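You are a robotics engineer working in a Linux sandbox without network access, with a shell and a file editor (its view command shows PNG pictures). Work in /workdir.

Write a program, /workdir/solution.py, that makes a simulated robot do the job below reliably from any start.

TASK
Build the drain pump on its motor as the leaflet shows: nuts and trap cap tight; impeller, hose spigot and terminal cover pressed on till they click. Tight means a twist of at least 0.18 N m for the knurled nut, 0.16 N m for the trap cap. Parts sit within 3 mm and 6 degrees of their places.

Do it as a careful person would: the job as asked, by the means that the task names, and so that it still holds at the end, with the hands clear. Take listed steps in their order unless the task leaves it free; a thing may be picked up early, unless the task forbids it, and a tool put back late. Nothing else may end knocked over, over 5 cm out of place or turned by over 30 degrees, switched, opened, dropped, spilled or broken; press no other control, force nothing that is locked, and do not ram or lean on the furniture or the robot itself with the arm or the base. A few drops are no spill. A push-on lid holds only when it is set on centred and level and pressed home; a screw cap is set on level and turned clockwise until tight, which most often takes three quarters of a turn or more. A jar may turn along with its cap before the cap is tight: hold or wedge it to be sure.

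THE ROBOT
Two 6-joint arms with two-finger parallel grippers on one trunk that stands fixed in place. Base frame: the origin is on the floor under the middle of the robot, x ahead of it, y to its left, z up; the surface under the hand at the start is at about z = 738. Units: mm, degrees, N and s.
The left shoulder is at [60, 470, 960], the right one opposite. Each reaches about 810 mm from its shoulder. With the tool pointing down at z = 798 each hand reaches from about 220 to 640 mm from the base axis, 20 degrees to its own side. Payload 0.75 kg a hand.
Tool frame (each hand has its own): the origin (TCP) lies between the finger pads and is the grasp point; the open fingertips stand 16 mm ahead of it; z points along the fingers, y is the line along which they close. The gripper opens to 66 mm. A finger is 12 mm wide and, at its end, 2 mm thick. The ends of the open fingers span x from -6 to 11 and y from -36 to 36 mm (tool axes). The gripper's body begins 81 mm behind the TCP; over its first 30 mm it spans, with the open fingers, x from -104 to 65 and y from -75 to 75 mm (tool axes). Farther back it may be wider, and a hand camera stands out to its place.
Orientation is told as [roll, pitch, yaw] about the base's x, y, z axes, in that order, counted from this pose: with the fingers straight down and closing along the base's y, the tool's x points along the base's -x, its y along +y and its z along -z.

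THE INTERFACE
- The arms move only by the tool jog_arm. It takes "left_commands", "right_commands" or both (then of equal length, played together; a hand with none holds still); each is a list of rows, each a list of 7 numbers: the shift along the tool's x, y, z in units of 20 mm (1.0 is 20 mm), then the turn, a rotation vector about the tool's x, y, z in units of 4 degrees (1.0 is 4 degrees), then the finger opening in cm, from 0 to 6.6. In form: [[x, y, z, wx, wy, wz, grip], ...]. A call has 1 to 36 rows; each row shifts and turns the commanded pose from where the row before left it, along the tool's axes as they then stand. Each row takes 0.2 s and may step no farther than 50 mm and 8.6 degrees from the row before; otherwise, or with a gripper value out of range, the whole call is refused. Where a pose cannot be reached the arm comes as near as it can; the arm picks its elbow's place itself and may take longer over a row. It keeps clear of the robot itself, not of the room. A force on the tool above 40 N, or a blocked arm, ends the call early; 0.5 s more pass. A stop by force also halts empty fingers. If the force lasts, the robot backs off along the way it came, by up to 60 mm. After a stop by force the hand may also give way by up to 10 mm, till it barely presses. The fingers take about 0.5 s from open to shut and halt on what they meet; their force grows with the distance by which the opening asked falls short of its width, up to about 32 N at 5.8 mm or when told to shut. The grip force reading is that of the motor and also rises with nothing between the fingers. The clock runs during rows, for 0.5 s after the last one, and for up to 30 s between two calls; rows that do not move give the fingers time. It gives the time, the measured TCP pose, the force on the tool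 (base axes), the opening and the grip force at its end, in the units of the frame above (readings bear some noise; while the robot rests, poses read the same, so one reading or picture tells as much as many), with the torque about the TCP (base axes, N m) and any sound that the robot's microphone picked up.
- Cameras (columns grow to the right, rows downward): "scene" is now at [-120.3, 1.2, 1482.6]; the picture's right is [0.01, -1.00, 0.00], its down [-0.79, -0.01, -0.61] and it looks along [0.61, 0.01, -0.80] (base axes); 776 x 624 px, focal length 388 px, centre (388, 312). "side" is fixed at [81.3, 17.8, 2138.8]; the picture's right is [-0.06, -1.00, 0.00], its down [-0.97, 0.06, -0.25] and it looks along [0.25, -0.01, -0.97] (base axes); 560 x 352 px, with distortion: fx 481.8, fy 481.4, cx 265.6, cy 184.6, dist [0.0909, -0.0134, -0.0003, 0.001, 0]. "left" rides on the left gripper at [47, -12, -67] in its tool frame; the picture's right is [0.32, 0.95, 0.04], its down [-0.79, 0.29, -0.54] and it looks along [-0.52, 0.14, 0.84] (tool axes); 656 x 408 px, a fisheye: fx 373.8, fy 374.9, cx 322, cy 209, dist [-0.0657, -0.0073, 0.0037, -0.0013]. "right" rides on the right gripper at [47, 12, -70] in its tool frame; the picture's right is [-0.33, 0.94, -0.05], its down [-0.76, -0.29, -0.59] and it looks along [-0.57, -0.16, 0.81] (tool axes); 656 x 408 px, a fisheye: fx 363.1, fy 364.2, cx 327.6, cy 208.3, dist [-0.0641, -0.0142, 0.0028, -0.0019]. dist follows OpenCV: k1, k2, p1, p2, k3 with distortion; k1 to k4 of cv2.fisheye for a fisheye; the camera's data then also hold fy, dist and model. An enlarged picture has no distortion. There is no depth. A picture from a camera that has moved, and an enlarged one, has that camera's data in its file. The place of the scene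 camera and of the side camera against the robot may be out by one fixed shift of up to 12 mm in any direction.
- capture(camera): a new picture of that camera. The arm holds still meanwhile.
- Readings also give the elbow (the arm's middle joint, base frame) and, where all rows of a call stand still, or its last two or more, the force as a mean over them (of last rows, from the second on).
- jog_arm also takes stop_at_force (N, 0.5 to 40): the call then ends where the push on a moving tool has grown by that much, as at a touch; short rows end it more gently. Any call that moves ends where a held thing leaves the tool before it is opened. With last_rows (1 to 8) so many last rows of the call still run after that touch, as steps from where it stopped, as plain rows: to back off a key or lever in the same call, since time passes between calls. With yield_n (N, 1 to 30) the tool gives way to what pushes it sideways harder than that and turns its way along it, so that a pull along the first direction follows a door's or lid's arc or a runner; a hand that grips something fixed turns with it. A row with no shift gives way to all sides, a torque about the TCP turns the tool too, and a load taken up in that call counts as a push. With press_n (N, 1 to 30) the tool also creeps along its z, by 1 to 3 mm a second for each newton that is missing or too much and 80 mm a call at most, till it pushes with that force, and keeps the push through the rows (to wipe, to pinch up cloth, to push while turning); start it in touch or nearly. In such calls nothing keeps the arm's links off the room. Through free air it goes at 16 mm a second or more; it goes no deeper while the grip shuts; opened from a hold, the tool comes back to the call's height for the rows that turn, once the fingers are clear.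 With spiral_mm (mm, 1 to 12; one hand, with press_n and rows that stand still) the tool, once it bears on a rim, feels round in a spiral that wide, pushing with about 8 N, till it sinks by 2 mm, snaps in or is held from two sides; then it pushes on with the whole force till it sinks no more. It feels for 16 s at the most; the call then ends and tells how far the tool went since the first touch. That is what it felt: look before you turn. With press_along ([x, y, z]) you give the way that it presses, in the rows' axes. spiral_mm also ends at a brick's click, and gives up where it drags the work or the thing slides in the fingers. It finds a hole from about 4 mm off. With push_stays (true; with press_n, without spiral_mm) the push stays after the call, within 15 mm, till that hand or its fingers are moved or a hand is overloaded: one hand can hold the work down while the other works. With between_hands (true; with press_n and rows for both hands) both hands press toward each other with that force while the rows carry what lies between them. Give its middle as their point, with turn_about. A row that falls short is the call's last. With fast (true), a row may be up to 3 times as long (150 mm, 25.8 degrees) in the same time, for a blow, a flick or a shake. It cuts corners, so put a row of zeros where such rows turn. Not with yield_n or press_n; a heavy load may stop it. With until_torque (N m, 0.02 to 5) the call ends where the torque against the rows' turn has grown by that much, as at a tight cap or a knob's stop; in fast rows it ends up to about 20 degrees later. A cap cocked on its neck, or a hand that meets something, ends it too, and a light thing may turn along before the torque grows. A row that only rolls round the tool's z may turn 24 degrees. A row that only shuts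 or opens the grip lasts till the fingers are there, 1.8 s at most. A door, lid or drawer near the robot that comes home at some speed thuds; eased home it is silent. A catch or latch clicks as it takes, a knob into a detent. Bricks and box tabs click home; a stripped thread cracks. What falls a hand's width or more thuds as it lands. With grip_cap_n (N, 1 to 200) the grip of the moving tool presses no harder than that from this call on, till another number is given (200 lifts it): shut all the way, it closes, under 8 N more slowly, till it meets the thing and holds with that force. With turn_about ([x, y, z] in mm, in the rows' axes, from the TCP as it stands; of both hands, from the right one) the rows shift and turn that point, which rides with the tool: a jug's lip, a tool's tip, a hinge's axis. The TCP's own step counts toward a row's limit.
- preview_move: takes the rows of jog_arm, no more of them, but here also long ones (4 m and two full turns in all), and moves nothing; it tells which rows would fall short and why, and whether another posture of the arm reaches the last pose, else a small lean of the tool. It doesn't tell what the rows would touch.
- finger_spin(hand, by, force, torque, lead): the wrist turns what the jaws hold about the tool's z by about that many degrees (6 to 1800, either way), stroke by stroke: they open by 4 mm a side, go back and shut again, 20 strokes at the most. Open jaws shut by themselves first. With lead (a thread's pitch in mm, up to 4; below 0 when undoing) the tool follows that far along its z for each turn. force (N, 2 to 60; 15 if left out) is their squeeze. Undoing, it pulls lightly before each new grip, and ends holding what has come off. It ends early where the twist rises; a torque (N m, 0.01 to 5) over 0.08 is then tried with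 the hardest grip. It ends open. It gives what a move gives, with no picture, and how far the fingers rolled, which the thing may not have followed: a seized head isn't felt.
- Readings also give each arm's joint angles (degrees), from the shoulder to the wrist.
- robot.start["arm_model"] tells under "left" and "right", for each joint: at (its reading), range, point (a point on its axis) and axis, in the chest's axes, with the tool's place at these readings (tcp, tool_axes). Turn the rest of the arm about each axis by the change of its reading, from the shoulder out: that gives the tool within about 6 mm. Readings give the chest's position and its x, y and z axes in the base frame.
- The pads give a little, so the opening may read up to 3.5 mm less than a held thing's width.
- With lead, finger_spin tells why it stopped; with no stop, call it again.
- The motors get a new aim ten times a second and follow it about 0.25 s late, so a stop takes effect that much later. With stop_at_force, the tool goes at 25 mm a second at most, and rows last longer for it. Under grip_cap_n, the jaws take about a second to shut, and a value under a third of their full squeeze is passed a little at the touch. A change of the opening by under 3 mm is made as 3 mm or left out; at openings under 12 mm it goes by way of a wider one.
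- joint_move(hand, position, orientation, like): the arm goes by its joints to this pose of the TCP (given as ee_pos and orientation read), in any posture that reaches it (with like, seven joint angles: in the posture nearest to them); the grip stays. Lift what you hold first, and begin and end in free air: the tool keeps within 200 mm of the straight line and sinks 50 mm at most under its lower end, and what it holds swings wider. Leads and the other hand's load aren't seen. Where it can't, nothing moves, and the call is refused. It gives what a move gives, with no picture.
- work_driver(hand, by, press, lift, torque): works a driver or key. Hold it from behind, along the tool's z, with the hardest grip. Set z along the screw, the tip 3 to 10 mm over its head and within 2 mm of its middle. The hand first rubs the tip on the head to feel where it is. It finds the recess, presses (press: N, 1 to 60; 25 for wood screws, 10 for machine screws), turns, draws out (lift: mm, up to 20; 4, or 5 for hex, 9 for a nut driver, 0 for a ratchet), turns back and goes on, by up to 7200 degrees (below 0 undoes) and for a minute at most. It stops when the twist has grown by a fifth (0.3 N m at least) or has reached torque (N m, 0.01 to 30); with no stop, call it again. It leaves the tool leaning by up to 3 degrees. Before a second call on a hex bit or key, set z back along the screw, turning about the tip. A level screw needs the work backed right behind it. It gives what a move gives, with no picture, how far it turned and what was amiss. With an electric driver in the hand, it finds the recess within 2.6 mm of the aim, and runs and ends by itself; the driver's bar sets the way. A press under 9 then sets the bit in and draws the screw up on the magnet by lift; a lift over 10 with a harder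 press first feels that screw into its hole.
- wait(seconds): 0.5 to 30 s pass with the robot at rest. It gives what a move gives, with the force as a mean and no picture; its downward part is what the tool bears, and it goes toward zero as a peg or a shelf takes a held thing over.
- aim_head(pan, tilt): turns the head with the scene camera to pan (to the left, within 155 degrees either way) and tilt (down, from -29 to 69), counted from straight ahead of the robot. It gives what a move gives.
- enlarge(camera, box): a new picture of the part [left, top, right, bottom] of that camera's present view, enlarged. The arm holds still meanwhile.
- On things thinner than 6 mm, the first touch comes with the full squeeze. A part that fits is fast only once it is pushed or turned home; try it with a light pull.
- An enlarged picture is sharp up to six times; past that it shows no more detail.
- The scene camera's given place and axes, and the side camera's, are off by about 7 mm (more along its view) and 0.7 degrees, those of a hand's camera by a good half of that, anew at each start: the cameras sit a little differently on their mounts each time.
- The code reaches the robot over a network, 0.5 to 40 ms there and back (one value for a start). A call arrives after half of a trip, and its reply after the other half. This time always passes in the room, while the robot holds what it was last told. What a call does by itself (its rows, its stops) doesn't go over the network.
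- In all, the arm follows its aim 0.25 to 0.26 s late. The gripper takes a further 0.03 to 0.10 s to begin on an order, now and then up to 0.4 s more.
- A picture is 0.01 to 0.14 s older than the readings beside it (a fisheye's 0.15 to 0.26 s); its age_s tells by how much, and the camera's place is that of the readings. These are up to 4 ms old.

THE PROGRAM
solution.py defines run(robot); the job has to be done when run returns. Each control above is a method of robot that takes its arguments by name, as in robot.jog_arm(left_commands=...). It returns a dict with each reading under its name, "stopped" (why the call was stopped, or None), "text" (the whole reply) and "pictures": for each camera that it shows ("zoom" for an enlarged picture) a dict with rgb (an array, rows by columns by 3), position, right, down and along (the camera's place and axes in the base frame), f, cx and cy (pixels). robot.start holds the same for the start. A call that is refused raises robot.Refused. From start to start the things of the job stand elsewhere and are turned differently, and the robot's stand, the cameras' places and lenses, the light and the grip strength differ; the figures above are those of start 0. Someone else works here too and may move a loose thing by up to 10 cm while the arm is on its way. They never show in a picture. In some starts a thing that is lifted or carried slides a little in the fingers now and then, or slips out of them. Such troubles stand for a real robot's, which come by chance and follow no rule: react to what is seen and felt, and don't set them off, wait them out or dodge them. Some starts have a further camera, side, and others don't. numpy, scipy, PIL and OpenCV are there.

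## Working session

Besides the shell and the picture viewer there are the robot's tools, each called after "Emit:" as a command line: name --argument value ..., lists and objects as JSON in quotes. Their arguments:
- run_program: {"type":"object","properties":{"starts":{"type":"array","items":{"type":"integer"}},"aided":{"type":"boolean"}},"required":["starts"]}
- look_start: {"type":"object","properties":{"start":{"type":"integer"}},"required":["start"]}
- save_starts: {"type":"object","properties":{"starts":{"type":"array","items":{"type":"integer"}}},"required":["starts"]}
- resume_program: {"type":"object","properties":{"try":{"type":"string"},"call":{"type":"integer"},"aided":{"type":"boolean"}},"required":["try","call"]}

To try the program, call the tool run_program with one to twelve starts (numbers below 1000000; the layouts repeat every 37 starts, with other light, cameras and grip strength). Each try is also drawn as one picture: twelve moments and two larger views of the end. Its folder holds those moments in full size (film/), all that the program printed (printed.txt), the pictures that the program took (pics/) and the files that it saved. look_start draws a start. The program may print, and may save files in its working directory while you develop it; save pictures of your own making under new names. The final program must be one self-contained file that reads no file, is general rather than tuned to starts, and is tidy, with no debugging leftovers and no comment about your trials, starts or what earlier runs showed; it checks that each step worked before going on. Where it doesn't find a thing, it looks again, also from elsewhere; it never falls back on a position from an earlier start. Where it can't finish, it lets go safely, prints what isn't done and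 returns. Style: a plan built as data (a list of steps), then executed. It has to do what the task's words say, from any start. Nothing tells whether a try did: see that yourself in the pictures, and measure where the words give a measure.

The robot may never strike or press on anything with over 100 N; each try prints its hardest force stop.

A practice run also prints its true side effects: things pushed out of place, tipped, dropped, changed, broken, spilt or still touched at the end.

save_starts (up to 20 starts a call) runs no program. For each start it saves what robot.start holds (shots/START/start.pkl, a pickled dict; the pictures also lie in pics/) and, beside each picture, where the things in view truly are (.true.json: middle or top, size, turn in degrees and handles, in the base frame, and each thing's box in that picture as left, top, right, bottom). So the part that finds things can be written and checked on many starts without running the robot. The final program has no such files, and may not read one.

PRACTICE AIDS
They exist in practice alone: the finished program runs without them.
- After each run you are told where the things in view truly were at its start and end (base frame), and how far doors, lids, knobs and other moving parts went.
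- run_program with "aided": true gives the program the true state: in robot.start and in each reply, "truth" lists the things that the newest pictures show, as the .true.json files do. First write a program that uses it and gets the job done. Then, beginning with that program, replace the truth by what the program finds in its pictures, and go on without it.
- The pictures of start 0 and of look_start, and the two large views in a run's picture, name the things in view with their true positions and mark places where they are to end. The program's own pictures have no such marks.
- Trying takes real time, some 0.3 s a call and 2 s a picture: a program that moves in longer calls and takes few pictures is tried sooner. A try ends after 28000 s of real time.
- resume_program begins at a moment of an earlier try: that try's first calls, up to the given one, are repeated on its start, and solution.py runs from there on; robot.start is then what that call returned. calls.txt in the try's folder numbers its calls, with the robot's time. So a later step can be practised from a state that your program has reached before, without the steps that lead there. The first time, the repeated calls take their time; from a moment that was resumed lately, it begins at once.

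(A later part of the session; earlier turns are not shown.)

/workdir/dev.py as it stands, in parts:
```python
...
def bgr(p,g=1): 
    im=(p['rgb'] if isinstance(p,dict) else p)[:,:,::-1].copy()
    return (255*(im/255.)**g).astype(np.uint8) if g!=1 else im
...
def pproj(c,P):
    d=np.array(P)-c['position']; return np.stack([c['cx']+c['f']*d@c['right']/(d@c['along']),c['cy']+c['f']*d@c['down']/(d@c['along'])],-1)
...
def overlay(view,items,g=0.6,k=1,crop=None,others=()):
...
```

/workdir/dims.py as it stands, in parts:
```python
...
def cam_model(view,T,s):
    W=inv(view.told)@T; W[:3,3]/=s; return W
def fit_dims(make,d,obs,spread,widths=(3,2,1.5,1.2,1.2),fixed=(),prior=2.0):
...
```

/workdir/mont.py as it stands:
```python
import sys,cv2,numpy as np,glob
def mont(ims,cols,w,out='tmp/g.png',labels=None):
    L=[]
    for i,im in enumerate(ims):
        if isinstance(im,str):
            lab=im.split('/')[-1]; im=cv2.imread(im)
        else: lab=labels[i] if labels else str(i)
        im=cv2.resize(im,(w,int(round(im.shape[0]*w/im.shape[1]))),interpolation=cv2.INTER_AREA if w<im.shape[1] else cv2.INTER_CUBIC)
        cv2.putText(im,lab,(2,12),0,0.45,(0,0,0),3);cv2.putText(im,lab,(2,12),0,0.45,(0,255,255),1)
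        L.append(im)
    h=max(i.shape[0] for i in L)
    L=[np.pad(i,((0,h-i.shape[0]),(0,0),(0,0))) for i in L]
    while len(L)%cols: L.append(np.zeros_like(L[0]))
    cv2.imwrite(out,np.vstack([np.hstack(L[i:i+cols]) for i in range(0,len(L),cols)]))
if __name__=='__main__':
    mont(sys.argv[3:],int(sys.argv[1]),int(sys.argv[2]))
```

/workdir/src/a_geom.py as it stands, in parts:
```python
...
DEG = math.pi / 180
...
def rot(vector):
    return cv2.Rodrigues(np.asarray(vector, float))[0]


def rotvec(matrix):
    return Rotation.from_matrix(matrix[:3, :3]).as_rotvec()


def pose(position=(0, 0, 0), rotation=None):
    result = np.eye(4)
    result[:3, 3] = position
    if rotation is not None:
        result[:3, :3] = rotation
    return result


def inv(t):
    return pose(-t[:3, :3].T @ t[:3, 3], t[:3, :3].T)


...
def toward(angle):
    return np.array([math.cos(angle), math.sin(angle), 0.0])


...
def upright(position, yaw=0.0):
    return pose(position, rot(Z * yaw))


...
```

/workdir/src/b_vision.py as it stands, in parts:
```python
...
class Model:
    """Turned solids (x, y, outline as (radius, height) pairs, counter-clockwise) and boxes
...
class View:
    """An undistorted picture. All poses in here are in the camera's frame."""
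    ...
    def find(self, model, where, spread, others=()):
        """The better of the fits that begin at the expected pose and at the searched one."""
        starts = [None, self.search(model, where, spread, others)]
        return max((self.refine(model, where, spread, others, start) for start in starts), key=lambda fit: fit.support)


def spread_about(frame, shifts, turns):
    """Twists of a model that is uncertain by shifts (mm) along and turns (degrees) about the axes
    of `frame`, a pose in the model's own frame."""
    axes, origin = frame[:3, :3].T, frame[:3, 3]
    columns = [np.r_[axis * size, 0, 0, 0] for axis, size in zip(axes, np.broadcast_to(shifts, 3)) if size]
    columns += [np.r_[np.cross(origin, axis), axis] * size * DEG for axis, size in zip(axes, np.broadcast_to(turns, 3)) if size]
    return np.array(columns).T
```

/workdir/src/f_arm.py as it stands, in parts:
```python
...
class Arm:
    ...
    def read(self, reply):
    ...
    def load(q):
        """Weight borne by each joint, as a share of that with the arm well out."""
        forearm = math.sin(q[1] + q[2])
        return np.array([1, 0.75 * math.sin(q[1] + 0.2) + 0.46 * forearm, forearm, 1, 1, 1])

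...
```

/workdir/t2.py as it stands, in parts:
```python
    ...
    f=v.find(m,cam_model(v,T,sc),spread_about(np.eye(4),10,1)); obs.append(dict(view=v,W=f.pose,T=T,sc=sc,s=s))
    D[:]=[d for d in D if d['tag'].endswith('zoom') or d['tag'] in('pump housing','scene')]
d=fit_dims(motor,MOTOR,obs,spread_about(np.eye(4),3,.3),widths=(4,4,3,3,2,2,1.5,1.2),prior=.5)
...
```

View /workdir/tmp/g.png

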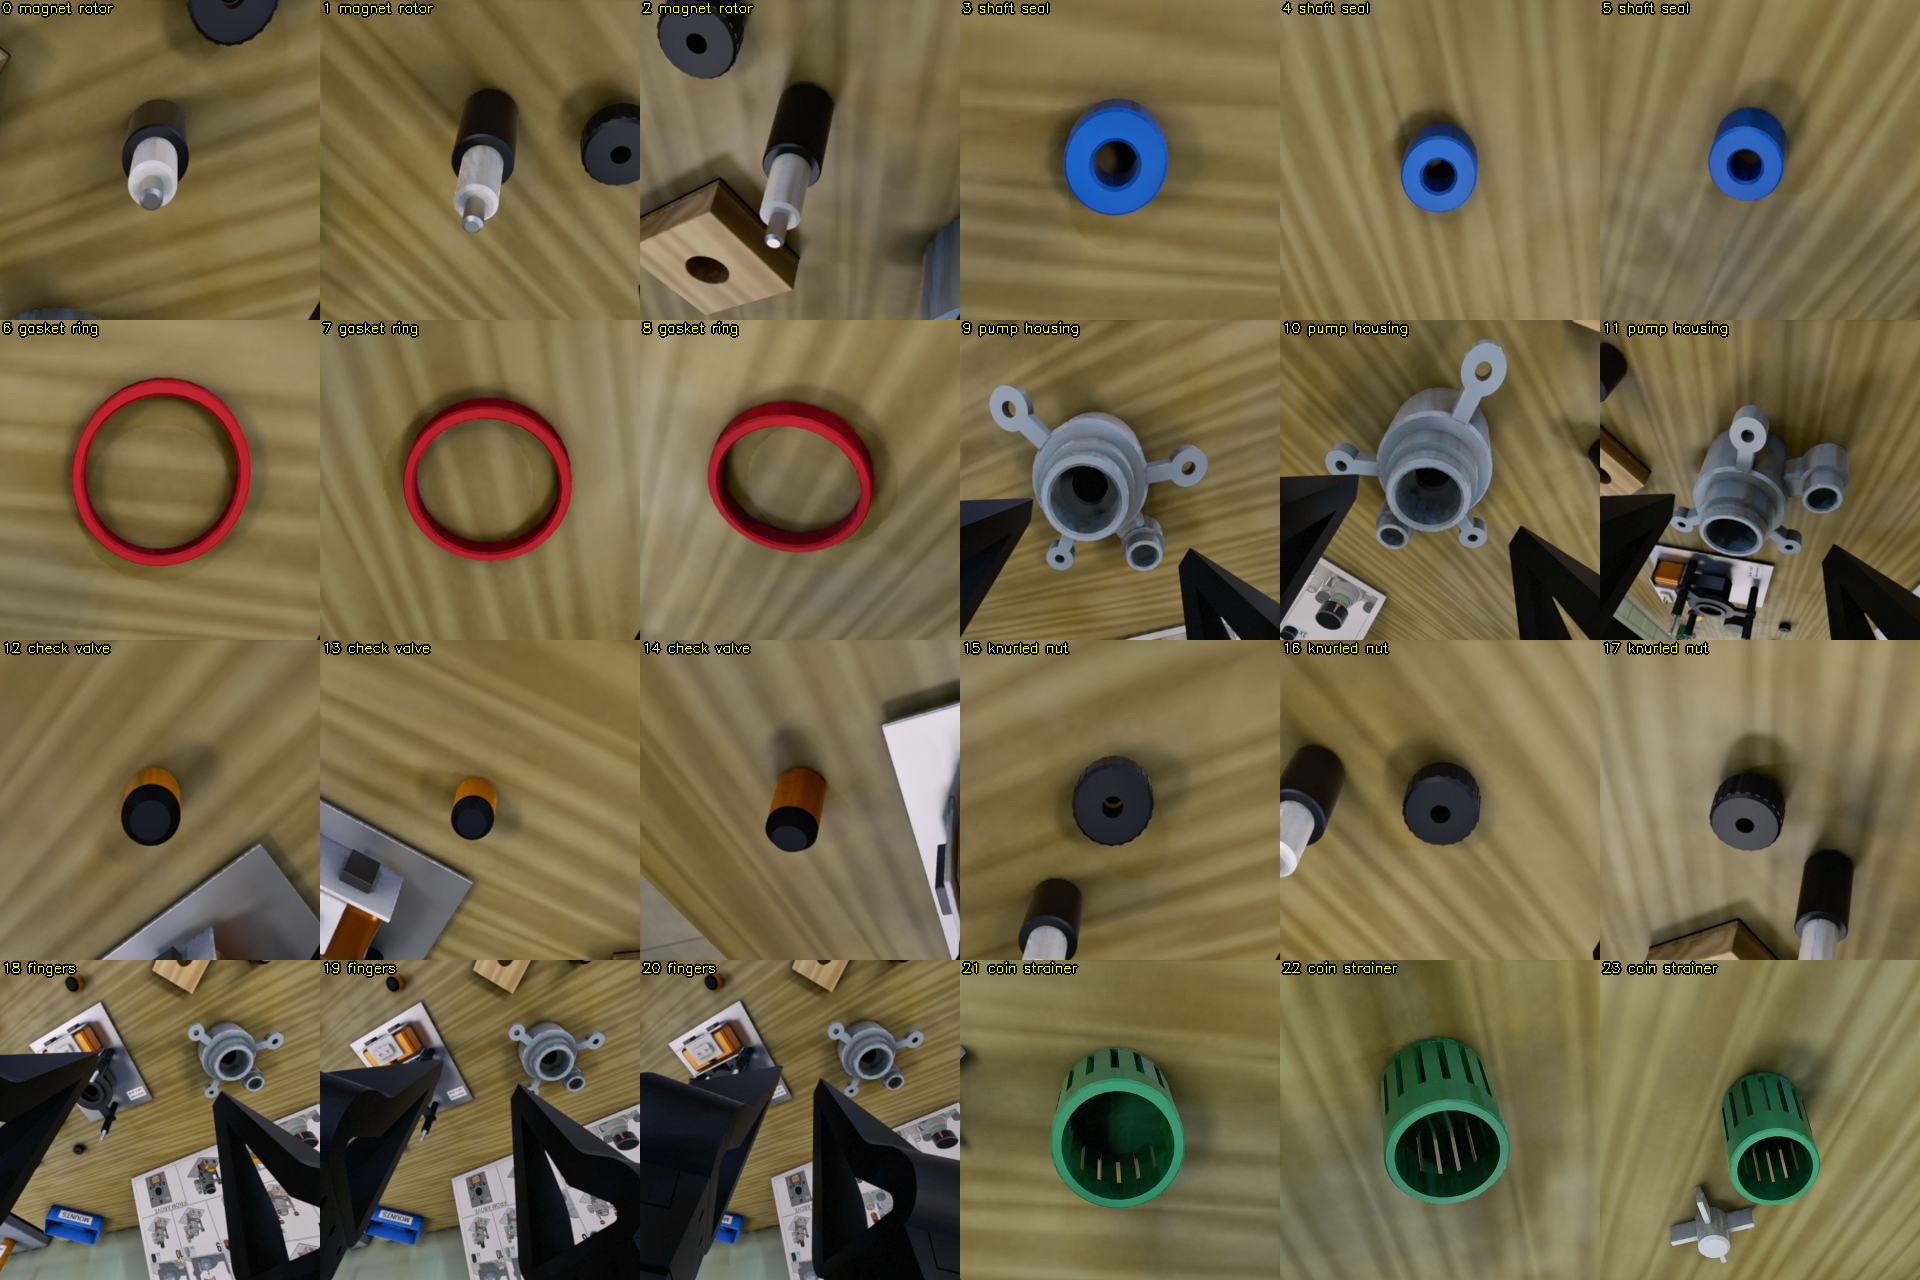

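View /workdir/tmp/g2.png

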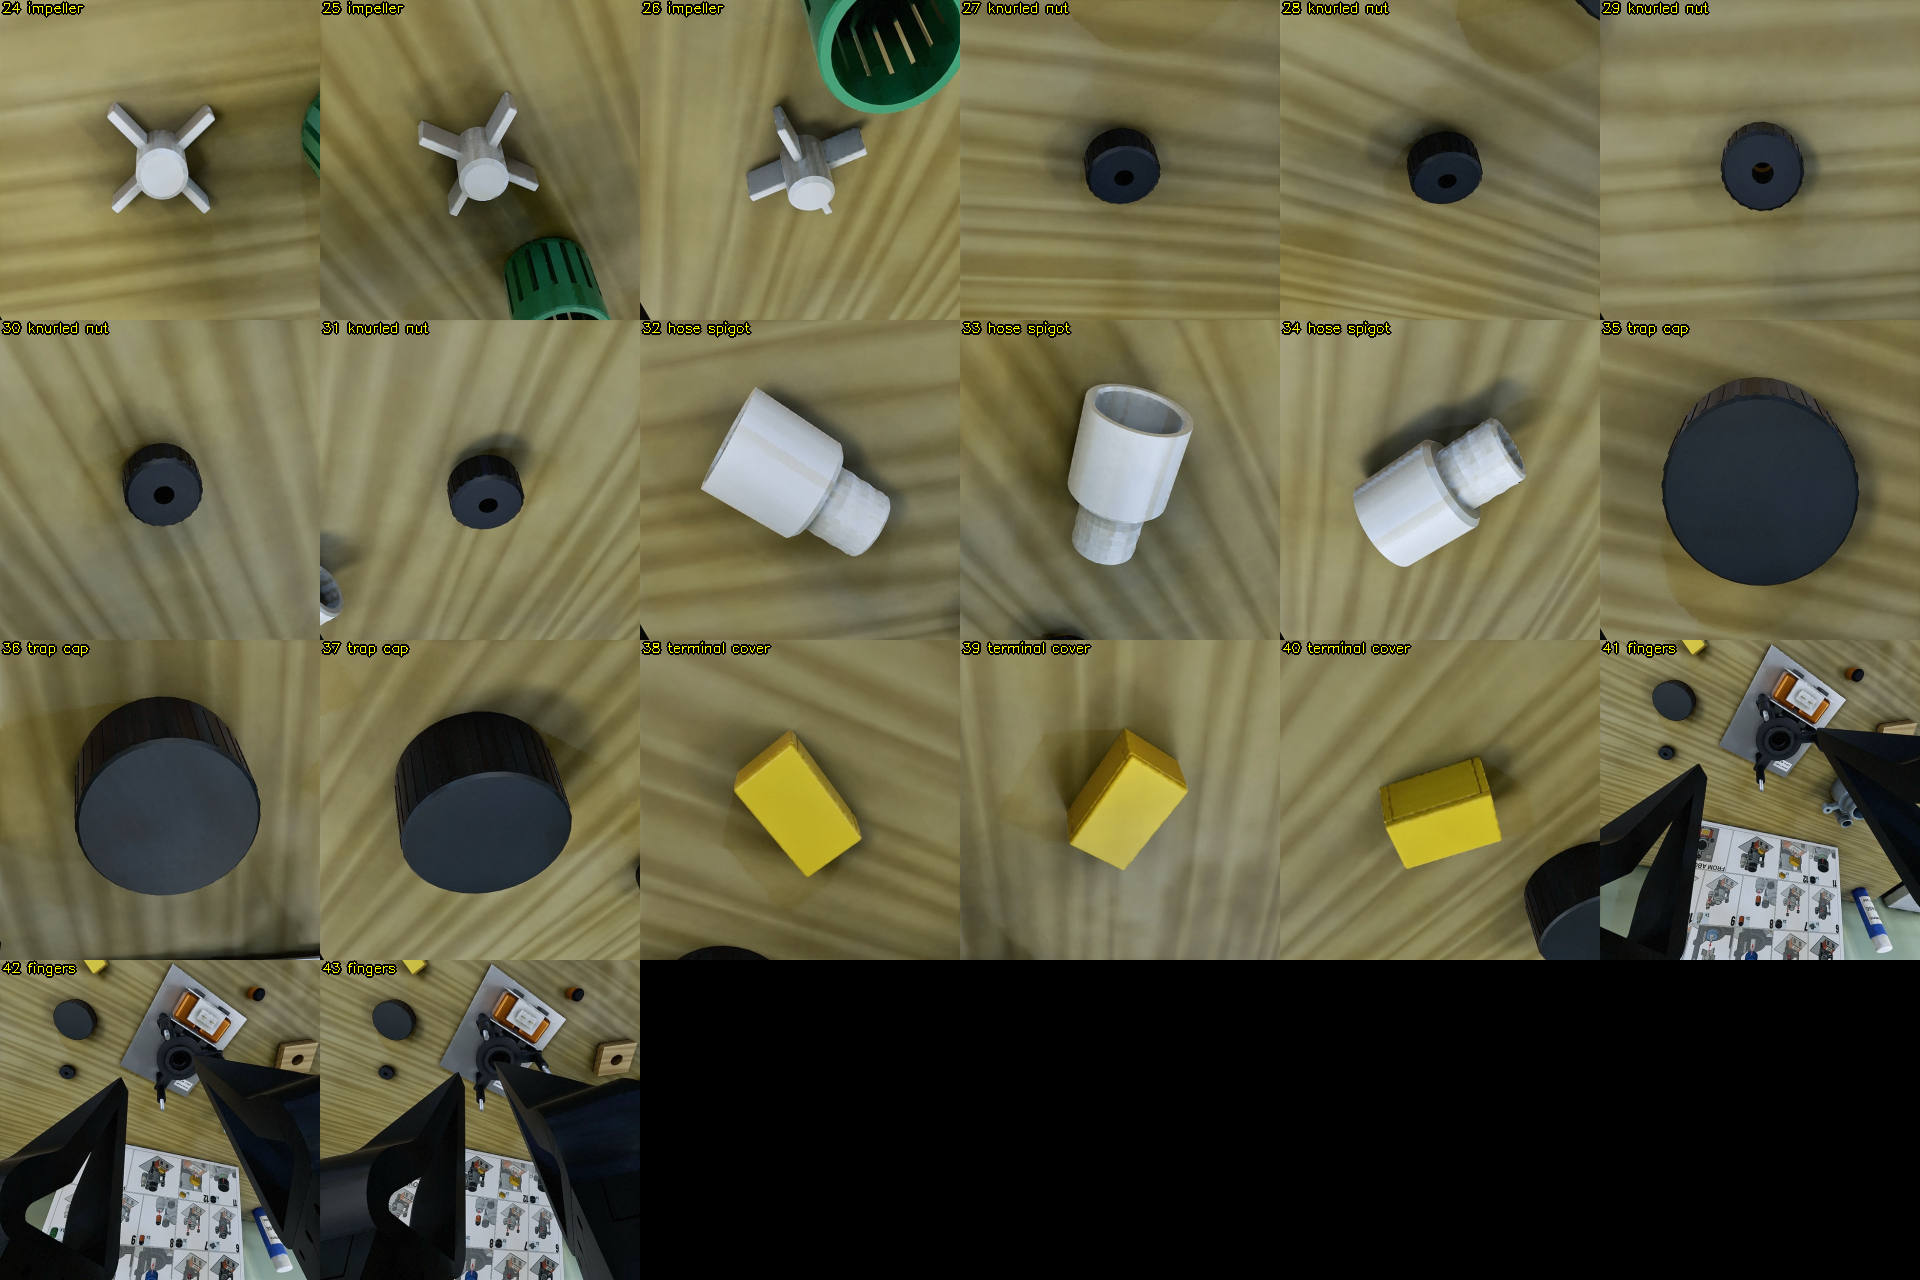

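```bash
cd /workdir && cat > dims2.py <<'E'
from dims import *
import sys
def G(d): return type('o',(),d)
def rotor(d):
    g=G(d); return Model([(0,0,[(0,0),(g.r-g.c0,0),(g.r,g.c0),(g.r,g.h-g.c),(g.r-g.c,g.h),(g.r2,g.h),(g.r2,g.h2-g.c2),(g.r2-g.c2,g.h2),(g.r3,g.h2),(g.r3,64-g.c3),(g.r3-g.c3,64),(0,64)])])
def seal(d):
    g=G(d); return Model([(0,0,[(g.ri,0),(g.r-g.c0,0),(g.r,g.c0),(g.r,g.h-g.c),(g.r-g.c,g.h),(g.ri+g.ci,g.h),(g.ri,g.h-g.ci),(g.ri,0)])])
def valve(d):
    g=G(d); return Model([(0,0,[(0,0),(g.r-g.c0,0),(g.r,g.c0),(g.r,g.h1),(g.r2,g.h),(0,g.h)])])
def nut(d):
    g=G(d); return Model([(0,0,[(g.ri,0),(g.r,0),(g.r,g.h-g.c),(g.r-g.c,g.h),(g.ri,g.h),(g.ri,0)])])
def strainer(d):
    g=G(d); return Model([(0,0,[(0,0),(g.r0,0),(g.r,g.h-g.c),(g.r-g.c,g.h),(g.ri,g.h),(g.ri,3),(0,3)])])
def cap(d):
    g=G(d); return Model([(0,0,[(0,0),(g.r,0),(g.r,g.h-g.c),(g.r-g.c2,g.h),(0,g.h)])])
def impeller(d):
    g=G(d); return Model([(0,0,[(0,0),(g.r,0),(g.r,g.h-g.c),(g.r-g.c,g.h),(0,g.h)])],[(7,g.R,-g.w,g.w,g.z0,g.z1,k*90*DEG) for k in range(4)])
def cover(d):
    g=G(d); return Model([],[(-g.x,g.x,-g.y,g.y,0,g.h,0)])
def spigot(d):
    g=G(d); return Model([(0,0,[(g.ri,25),(g.ri,0),(g.r,0),(g.r,g.h1),(g.r-g.c,g.h2),(g.r2,g.h2),(g.r3,g.h3),(g.r4,g.h),(g.r5,g.h),(g.r5,25)])])
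def housing(d):
    g=G(d)
    studs=[tuple(60*toward(a*DEG)[:2]) for a in (90,-35,215)]
    L=[(0,0,[(0,0),(g.r,0),(g.r,g.h-g.c),(g.r-g.c,g.h),(g.r2,g.h),(g.r2,g.h2),(g.r3,g.h2),(g.r3,g.h3-g.c3),(g.r3-g.c3,g.h3),(g.r4+g.c4,g.h3),(g.r4,g.h3-g.c4),(g.r4,g.h4),(g.r5,g.h4),(g.r5,0)])]
    L+=[(x,y,[(g.hr,g.e0),(g.er,g.e0),(g.er,g.e1),(g.hr,g.e1),(g.hr,g.e0)]) for x,y in studs]
    L+=[(g.ox,g.oy,[(0,g.o0),(g.or1,g.o0),(g.or1,g.o1),(g.or2,g.o1),(g.or2,g.o2-g.oc),(g.or2-g.oc,g.o2),(g.or3+g.od,g.o2),(g.or3,g.o2-g.od),(g.or3,g.o3),(0,g.o3)])]
    B=[(30,math.hypot(x,y)-6,-g.aw,g.aw,g.e0+.3,g.e1-.3,math.atan2(y,x)) for x,y in studs]
    K=[(30,50,-8,8,g.o0+3,g.o1-6,math.atan2(g.oy,g.ox))]
    return Model(L,B,K)
P={'magnet rotor':(rotor,dict(r=10,c0=1,h=33,c=1,r2=6.6,h2=55,c2=1,r3=3,c3=.8)),
'shaft seal':(seal,dict(r=16,ri=7,h=15,c=1,ci=1,c0=1)),
'gasket ring':(seal,dict(r=28.5,ri=24.8,h=8,c=.6,ci=.6,c0=.6)),
'check valve':(valve,dict(r=9,c0=1,h1=21,r2=6,h=26)),
'knurled nut':(nut,dict(r=12.3,ri=3.4,c=1,h=16)),
'coin strainer':(strainer,dict(r=18.6,r0=18.5,c=.6,h=40,ri=16)),
'trap cap':(cap,dict(r=28,c=1,c2=1,h=29)),
'impeller':(impeller,dict(r=8,h=22,c=1,R=22,w=1.5,z0=1,z1=13)),
'terminal cover':(cover,dict(x=18,y=11,h=20)),
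'hose spigot':(spigot,dict(r=16.5,ri=13.5,h1=30,c=2,h2=32,r2=10.5,r3=11,h3=50,r4=10,h=52,r5=8)),
'pump housing':(housing,dict(r=35,h=50,c=2,r2=26,h2=62,r3=23,h3=76,c3=1.,r4=19,c4=1,h4=48,hr=3.6,er=10,e0=36,e1=45,ox=52,oy=32,o0=14,o1=42,o2=55,or1=16,or2=12.5,oc=1,or3=9.2,od=0.8,o3=41,aw=4,r5=14))}
D=load(9,'008')
def obs_of(name,m):
    O=[]
    for d in D:
        if d['tag']!=name: continue
        v=View(d['pic']); v.told=d['cam']; s=d['w'][0]; t=d['truth']; c=t['centre']
        T=upright([c[0],c[1],d['w'][3]],t.get('yaw',0)*DEG)
        if 'hous' in name: T=T@pose([-5*s,-16*s,0])
        Ts=[T]
        if 'spig' in name: Ts=[upright([c[0],c[1],d['w'][3]+16.5*s],a*DEG)@pose([0,0,0],rot(Y*90*DEG))@pose([0,0,-26*s]) for a in range(0,360,10)]
        sp=lambda T: spread_about(pose([0,0,0],T[:3,:3].T),[2,2,.3],[.1,.1,4])
        f=max((v.find(m,cam_model(v,T,s),sp(T)) for T in Ts),key=lambda f:f.support)
        W=f.pose.copy(); W[:3,3]*=s; Tw=v.told@W
        print(name,round(f.support,2),Tw[:3,3]-T[:3,3], rotvec(inv(T)@Tw)/DEG)
        O.append(dict(view=v,W=f.pose,W0=f.pose,sp=spread_about(pose([0,0,0],Tw[:3,:3].T),[1,1,.02],[.01,.01,1])))
    return O
if __name__=='__main__':
    ims=[]
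    for name,(mk,d) in P.items():
        if sys.argv[1:] and not any(a in name for a in sys.argv[1:]): continue
        O=obs_of(name,mk(d))
        d=fit_dims(mk,d,O,O[0]['sp'],widths=(6,5,4,3,3,2,2,1.5,1.2,1.2),prior=1)
        ims+=[overlay(o['view'],[(mk(d),o['W'])],g=.55,k=2,crop=25) for o in (O if sys.argv[1:] else O[2:3])]
    mont(ims,3 if sys.argv[1:] else 4,620 if sys.argv[1:] else 440)
E
python dims2.py | grep -v "max step"
```

```text
magnet rotor 0.52 [-1.74  0.29 -0.64] [ 0.17 -0.02 -0.01]
magnet rotor 0.54 [-1.48  0.62 -0.62] [-0.04  0.03  0.  ]
magnet rotor 0.63 [-1.96 -1.03 -0.76] [ 0.09 -0.06  0.  ]
r=9.87, c0=2.45, h=32.48, c=-0.02, r2=6.51, h2=53.97, c2=-0.01, r3=2.97, c3=-0.03
shaft seal 0.39 [-3.57 -0.26  1.96] [-0.01  0.03 -0.  ]
shaft seal 0.46 [-2.62 -0.51  1.16] [ 0.05 -0.01 -0.  ]
shaft seal 0.49 [-2.47  0.25  1.32] [-0.12 -0.02 -0.  ]
r=16.32, ri=6.87, h=13.62, c=0.01, ci=-0.03, c0=-0.04
gasket ring 0.64 [-3.2   0.88  1.51] [ 0.01 -0.13  0.01]
gasket ring 0.69 [-3.29  0.46  1.18] [ 0.12 -0.06 -0.  ]
gasket ring 0.69 [-2.7   1.04  1.51] [-0.12 -0.06 -0.  ]
r=28.70, ri=24.81, h=6.41, c=-0.04, ci=-0.00, c0=0.07
check valve 0.73 [-0.9  -0.63  0.1 ] [ 0.01 -0.12 -0.01]
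check valve 0.68 [-0.27 -0.46  0.31] [ 0.06 -0.04  0.  ]
check valve 0.54 [-0.98 -1.69 -0.25] [-0.   -0.01 -0.  ]
r=9.02, c0=0.07, h1=20.20, r2=5.99, h=25.65
knurled nut 0.52 [-2.71  0.02  1.  ] [0.06 0.04 0.03]
knurled nut 0.42 [-2.59 -0.37  0.8 ] [ 0.06  0.04 -0.  ]
knurled nut 0.6 [-2.54 -0.32  1.31] [-0.02 -0.12 -0.  ]
knurled nut 0.58 [-0.32 -0.75  0.91] [-0.1   0.02 -0.  ]
knurled nut 0.53 [ 0.01 -0.17  0.9 ] [-0.1  -0.04 -0.  ]
knurled nut 0.56 [-0.4  -0.77  1.02] [ 0.03 -0.08 -0.  ]
knurled nut 0.58 [-0.01 -1.1   1.13] [ 0.12  0.03 -0.  ]
knurled nut 0.57 [ 0.52 -1.4   0.83] [-0.04 -0.07  0.01]
r=12.88, ri=3.35, c=0.05, h=10.14
coin strainer 0.52 [ 0.35 -1.87 -0.67] [-0.05 -0.03  0.01]
coin strainer 0.52 [ 0.21 -0.77 -0.81] [-0.04 -0.   -0.  ]
coin strainer 0.52 [ 2.05 -3.76 -0.76] [-0.06  0.01 -0.  ]
r=18.68, r0=18.58, c=0.11, h=38.73, ri=15.57
trap cap 0.68 [-0.21 -1.04  0.02] [-0.05 -0.    0.01]
trap cap 0.83 [-0.67 -0.47 -0.12] [-0.11  0.04  0.01]
trap cap 0.73 [ 0.92 -2.21  0.07] [-0.05 -0.05 -0.02]
r=28.00, c=-0.00, c2=-0.00, h=27.96
impeller 0.69 [-0.48 -0.93 -0.77] [-0.02  0.04 -0.13]
impeller 0.66 [-0.06 -0.36 -0.75] [-0.07  0.04 -0.17]
impeller 0.57 [ 1.52 -2.65 -0.46] [-0.02 -0.   -0.27]
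r=8.06, h=20.58, c=0.00, R=21.94, w=1.44, z0=0.20, z1=11.75
terminal cover 0.76 [ 0.1  -1.52 -0.58] [ 0.16  0.08 -0.07]
terminal cover 0.75 [-0.62 -0.46 -0.94] [0.04 0.   0.25]
terminal cover 0.82 [ 1.64 -2.53  0.12] [-0.15  0.01 -0.16]
x=17.99, y=10.99, h=19.89
hose spigot 0.57 [-15.49 -18.77  15.61] [-0.3  90.07  0.31]
hose spigot 0.46 [-15.1  -18.68  15.24] [-0.5  89.93  0.5 ]
hose spigot 0.43 [-14.85 -20.53  15.55] [-0.47 90.02  0.47]
r=16.48, ri=14.51, h1=29.01, c=2.09, h2=31.02, r2=11.12, r3=11.06, h3=50.97, r4=9.88, h=51.99, r5=9.88
pump housing 0.34 [-3.57  4.85  0.38] [-0.01 -0.01 -3.91]
pump housing 0.26 [-2.95  1.37  0.1 ] [-0.01 -0.04 -2.18]
pump housing 0.29 [-0.92  2.84  0.19] [ 0.01 -0.03 -0.27]
r=37.05, h=45.68, c=0.02, r2=27.92, h2=63.78, r3=23.98, h3=74.43, c3=-0.08, r4=18.74, c4=0.06, h4=42.65, hr=3.71, er=10.58, e0=35.91, e1=47.60, ox=54.67, oy=29.12, o0=15.46, o1=37.29, o2=50.55, or1=16.56, or2=12.08, oc=2.76, or3=9.29, od=0.01, o3=41.20?, aw=4.90, r5=11.45
```

View /workdir/tmp/g.png

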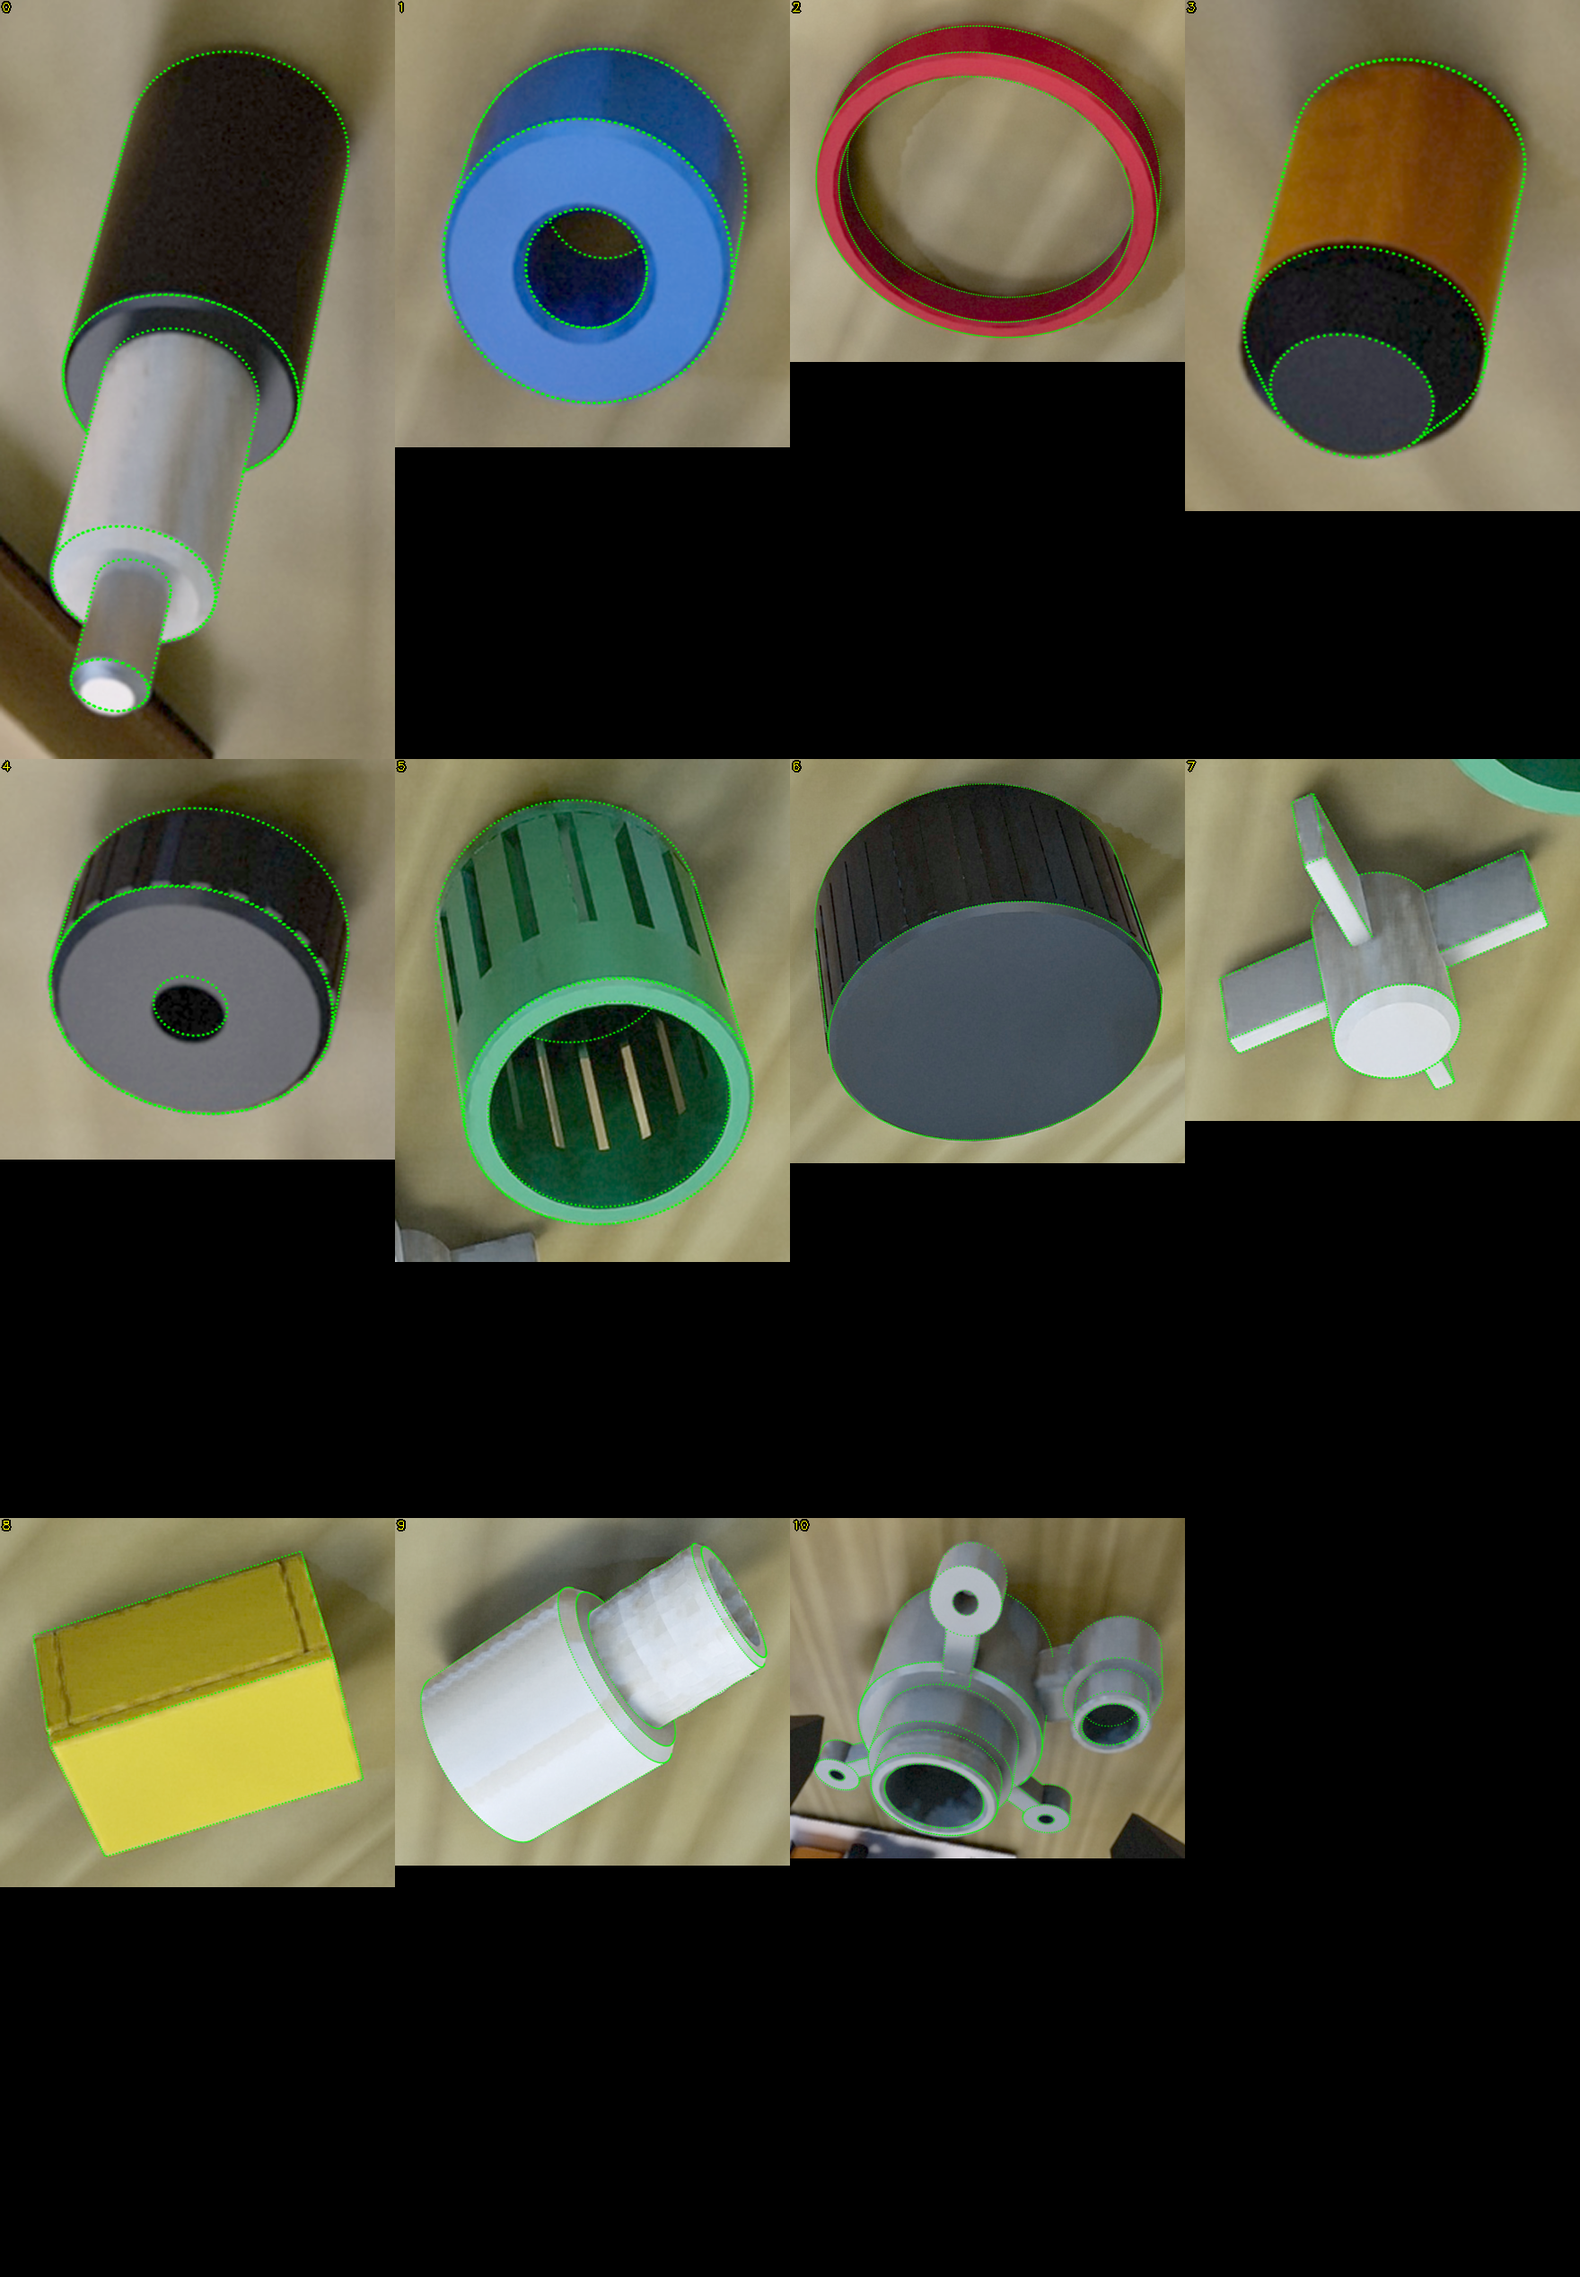

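```bash
cd /workdir && ls runs/003_start0/pics/ | grep zoom.png | tr '\n' ' '; cat > t5.py <<'E'
from dev import *
import json
D=load(9,'008')
ims=[bgr(D[11]['pic'],.6)[100:520,120:540],bgr(D[9]['pic'],.6)[110:560,50:520]]
fs=sorted(glob.glob('runs/003_start0/pics/*zoom.png'))
T=json.load(open(glob.glob('shots/0/pics/*scene.true.json')[0]))
T=T if isinstance(T,list) else T['things']
for t in T:
    if t['name'] in('knurled nut','pump housing','magnet rotor','coin strainer'):
        for f in fs:
            c=json.load(open(f[:-4]+'.json')); c={k:np.array(v) for k,v in c.items()}
            u=pproj(c,t['centre'])
            if abs(u-[388,312]).max()<80:
                r=int(max(t['size'])*1.5)+8; im=cv2.imread(f)[int(u[1])-r:int(u[1])+r,int(u[0])-r:int(u[0])+r]; ims.append((255*(im/255)**.55).astype(np.uint8)); break
mont(ims,4,420)
E
python t5.py
```

```text
004_zoom.png 005_zoom.png 006_zoom.png 007_zoom.png 008_zoom.png 009_zoom.png 010_zoom.png 011_zoom.png 012_zoom.png 013_zoom.png 
```

View /workdir/tmp/g.png

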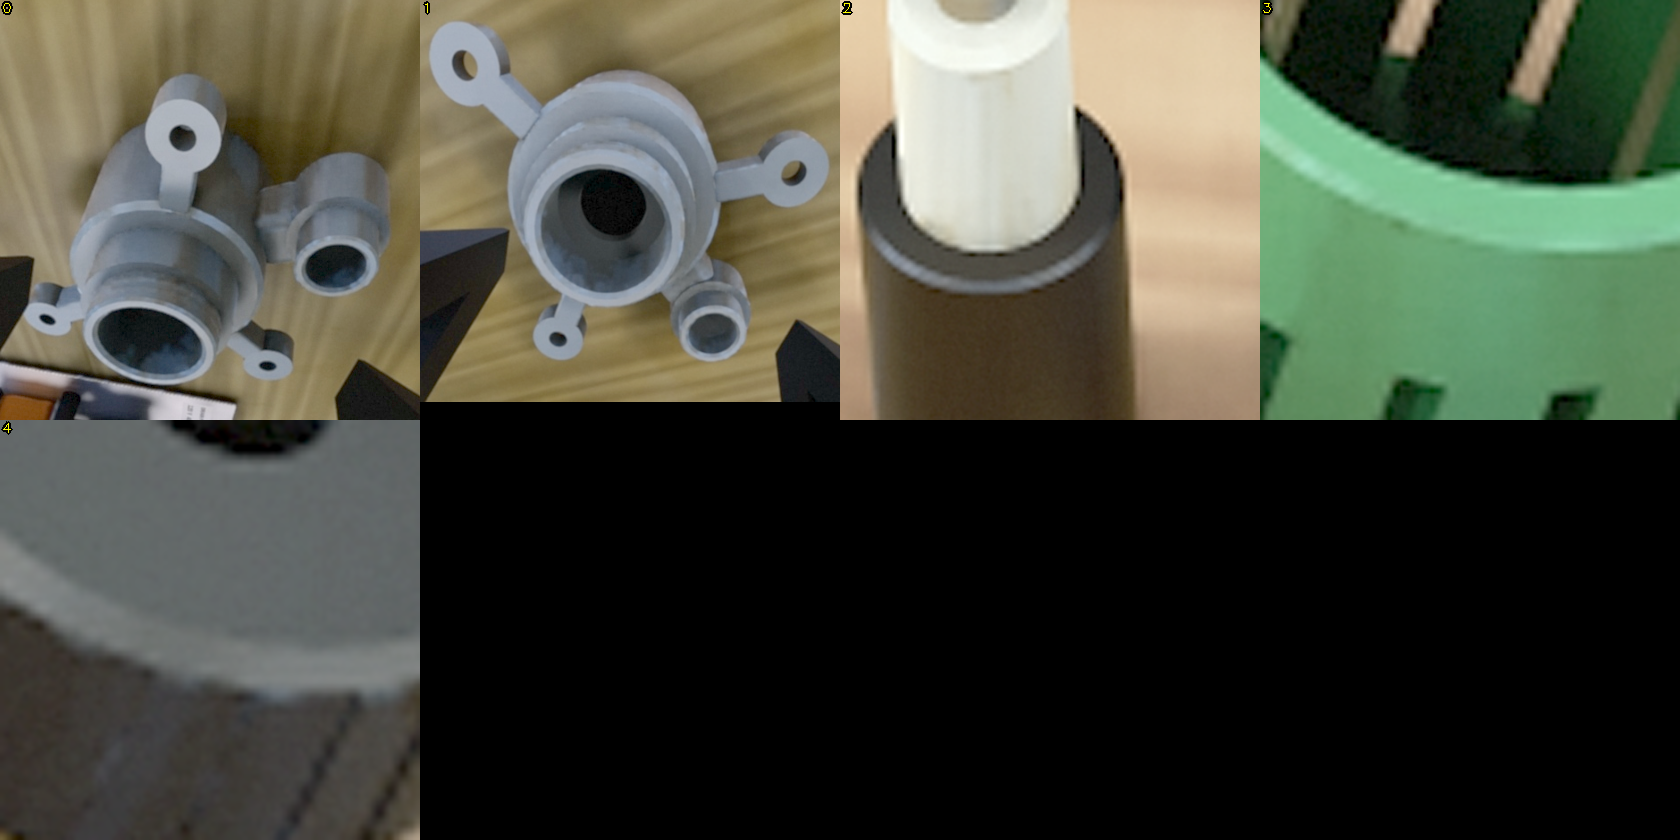

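```bash
cd /workdir && cat runs/003_start0/pics/006_zoom.json | tr -d ' \n'; python mont.py 5 330 runs/003_start0/pics/*zoom.png
```

```text
{"position":[-120.3,1.3,1482.6],"right":[0.0142,-0.9999,0.0],"down":[-0.7949,-0.0113,-0.6066],"along":[0.6066,0.0086,-0.795],"f":6025.3,"cx":2560.8,"cy":-215.7,"age_s":0.032}
```

View /workdir/tmp/g.png

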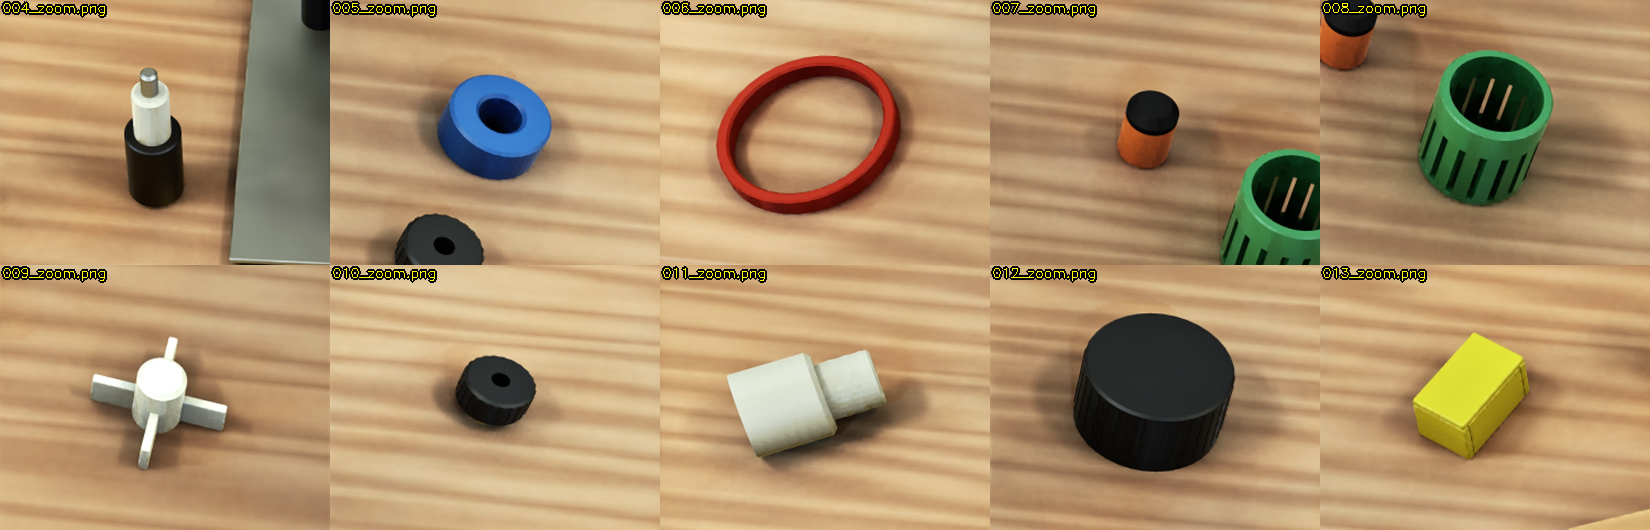

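```bash
cd /workdir && python - <<'E'
s=open('dims2.py').read()
s=s.replace("[(g.ri,0),(g.r,0),(g.r,g.h-g.c),(g.r-g.c,g.h),(g.ri,g.h),(g.ri,0)]","[(g.ri,0),(7,0),(7,g.z0),(g.r,g.z0),(g.r,g.h-g.c),(g.r2,g.h),(g.ri,g.h),(g.ri,0)]")
s=s.replace("(g.r,g.h1),(g.r2,g.h),(0,g.h)]","(g.r,g.h1),(g.r,g.h2),(g.r2,g.h),(0,g.h)]")
s=s.replace("[(0,0),(g.r0,0),(g.r,g.h-g.c)","[(0,0),(g.r0,0),(g.r,g.z0),(g.r,g.h-g.c)")
i=s.index("P={"); j=s.index("D=load")
s=s[:i]+'''P={'magnet rotor':(rotor,dict(r=10,c0=2,h=33,c=.8,r2=6.6,h2=54.5,c2=1,r3=3,c3=.9)),
'shaft seal':(seal,dict(r=16.4,ri=6.9,h=15,c=1,ci=1.3,c0=1)),
'gasket ring':(seal,dict(r=28.8,ri=24.9,h=8,c=.9,ci=.6,c0=.8)),
'check valve':(valve,dict(r=9,c0=1,h1=20,h2=23,r2=6,h=26)),
'knurled nut':(nut,dict(r=12.4,r2=11,ri=3.2,c=1.6,h=16,z0=5)),
'coin strainer':(strainer,dict(r=18.6,r0=16.5,z0=2.5,c=.7,h=40,ri=15.5)),
'trap cap':(cap,dict(r=28,c=1.2,c2=1.2,h=29)),
'impeller':(impeller,dict(r=8,h=22,c=1.3,R=22,w=1.5,z0=.5,z1=12)),
'terminal cover':(cover,dict(x=18,y=11,h=20)),
'hose spigot':(spigot,dict(r=16.5,ri=14,h1=29,c=2,h2=31,r2=11,r3=11,h3=51,r4=10,h=52,r5=8)),
'pump housing':(housing,dict(r=37,h=48,c=2,r2=28,h2=64,r3=24,h3=76,c3=1.5,r4=19,c4=1,h4=44,hr=3.7,er=10.5,e0=36,e1=48,ox=54.7,oy=29.1,o0=15,o1=39,o2=54,or1=16.5,or2=12.5,oc=1,or3=9.3,od=0.8,o3=34,aw=5,r5=11.5))}
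'''+s[j:]
s=s.replace("widths=(6,5,4,3,3,2,2,1.5,1.2,1.2),prior=1","widths=(1.5,1.2,1,1,.8,.8,.8,.8),prior=.3,fixed=('h3',) if 'hous' in name else ('h','c0')").replace("[1,1,.02],[.01,.01,1]","[1,1,.1],[.02,.02,1]").replace("else 440","else 300")
open('dims2.py','w').write(s)
E
python dims2.py | grep -v "max step"|grep -v '\['; python dims2.py hous nut >/dev/null; python -c "
import cv2;im=cv2.imread('tmp/g.png');cv2.imwrite('tmp/g.png',im[:im.shape[0]//4*1]) if 0 else cv2.imwrite('tmp/g.png',im[im.shape[0]//2:])"
```

```text
r=9.84, c=0.58, r2=6.54, h2=55.14, c2=1.26, r3=3.00, c3=0.00
r=16.45, ri=6.92, c=1.02, ci=1.24
r=28.75, ri=24.84, c=0.56, ci=0.79
r=8.93, h1=20.05, h2=22.36, r2=6.02
r=12.46, r2=11.41, ri=3.25, c=1.06, z0=5.21
r=18.54, r0=16.50, z0=1.43, c=0.59, ri=15.44
r=27.91, c=1.11, c2=0.98
r=8.06, c=1.54, R=21.91, w=1.44, z0=0.15, z1=11.67
x=17.99, y=10.99
r=16.49, ri=14.51, h1=29.01, c=2.08, h2=31.03, r2=11.12, r3=11.07, h3=50.98, r4=9.93, r5=7.80
r=37.04, h=48.01, c=2.13, r2=28.03, h2=64.15, r3=24.07, c3=0.92, r4=18.82, c4=1.60, h4=42.45, hr=3.67, er=10.58, e0=36.10, e1=47.88, ox=54.79, oy=29.14, o0=15.81, o1=38.04, o2=53.36, or1=16.61, or2=13.06, oc=2.25, or3=10.10, od=1.02, o3=33.88, aw=4.90, r5=11.62
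```

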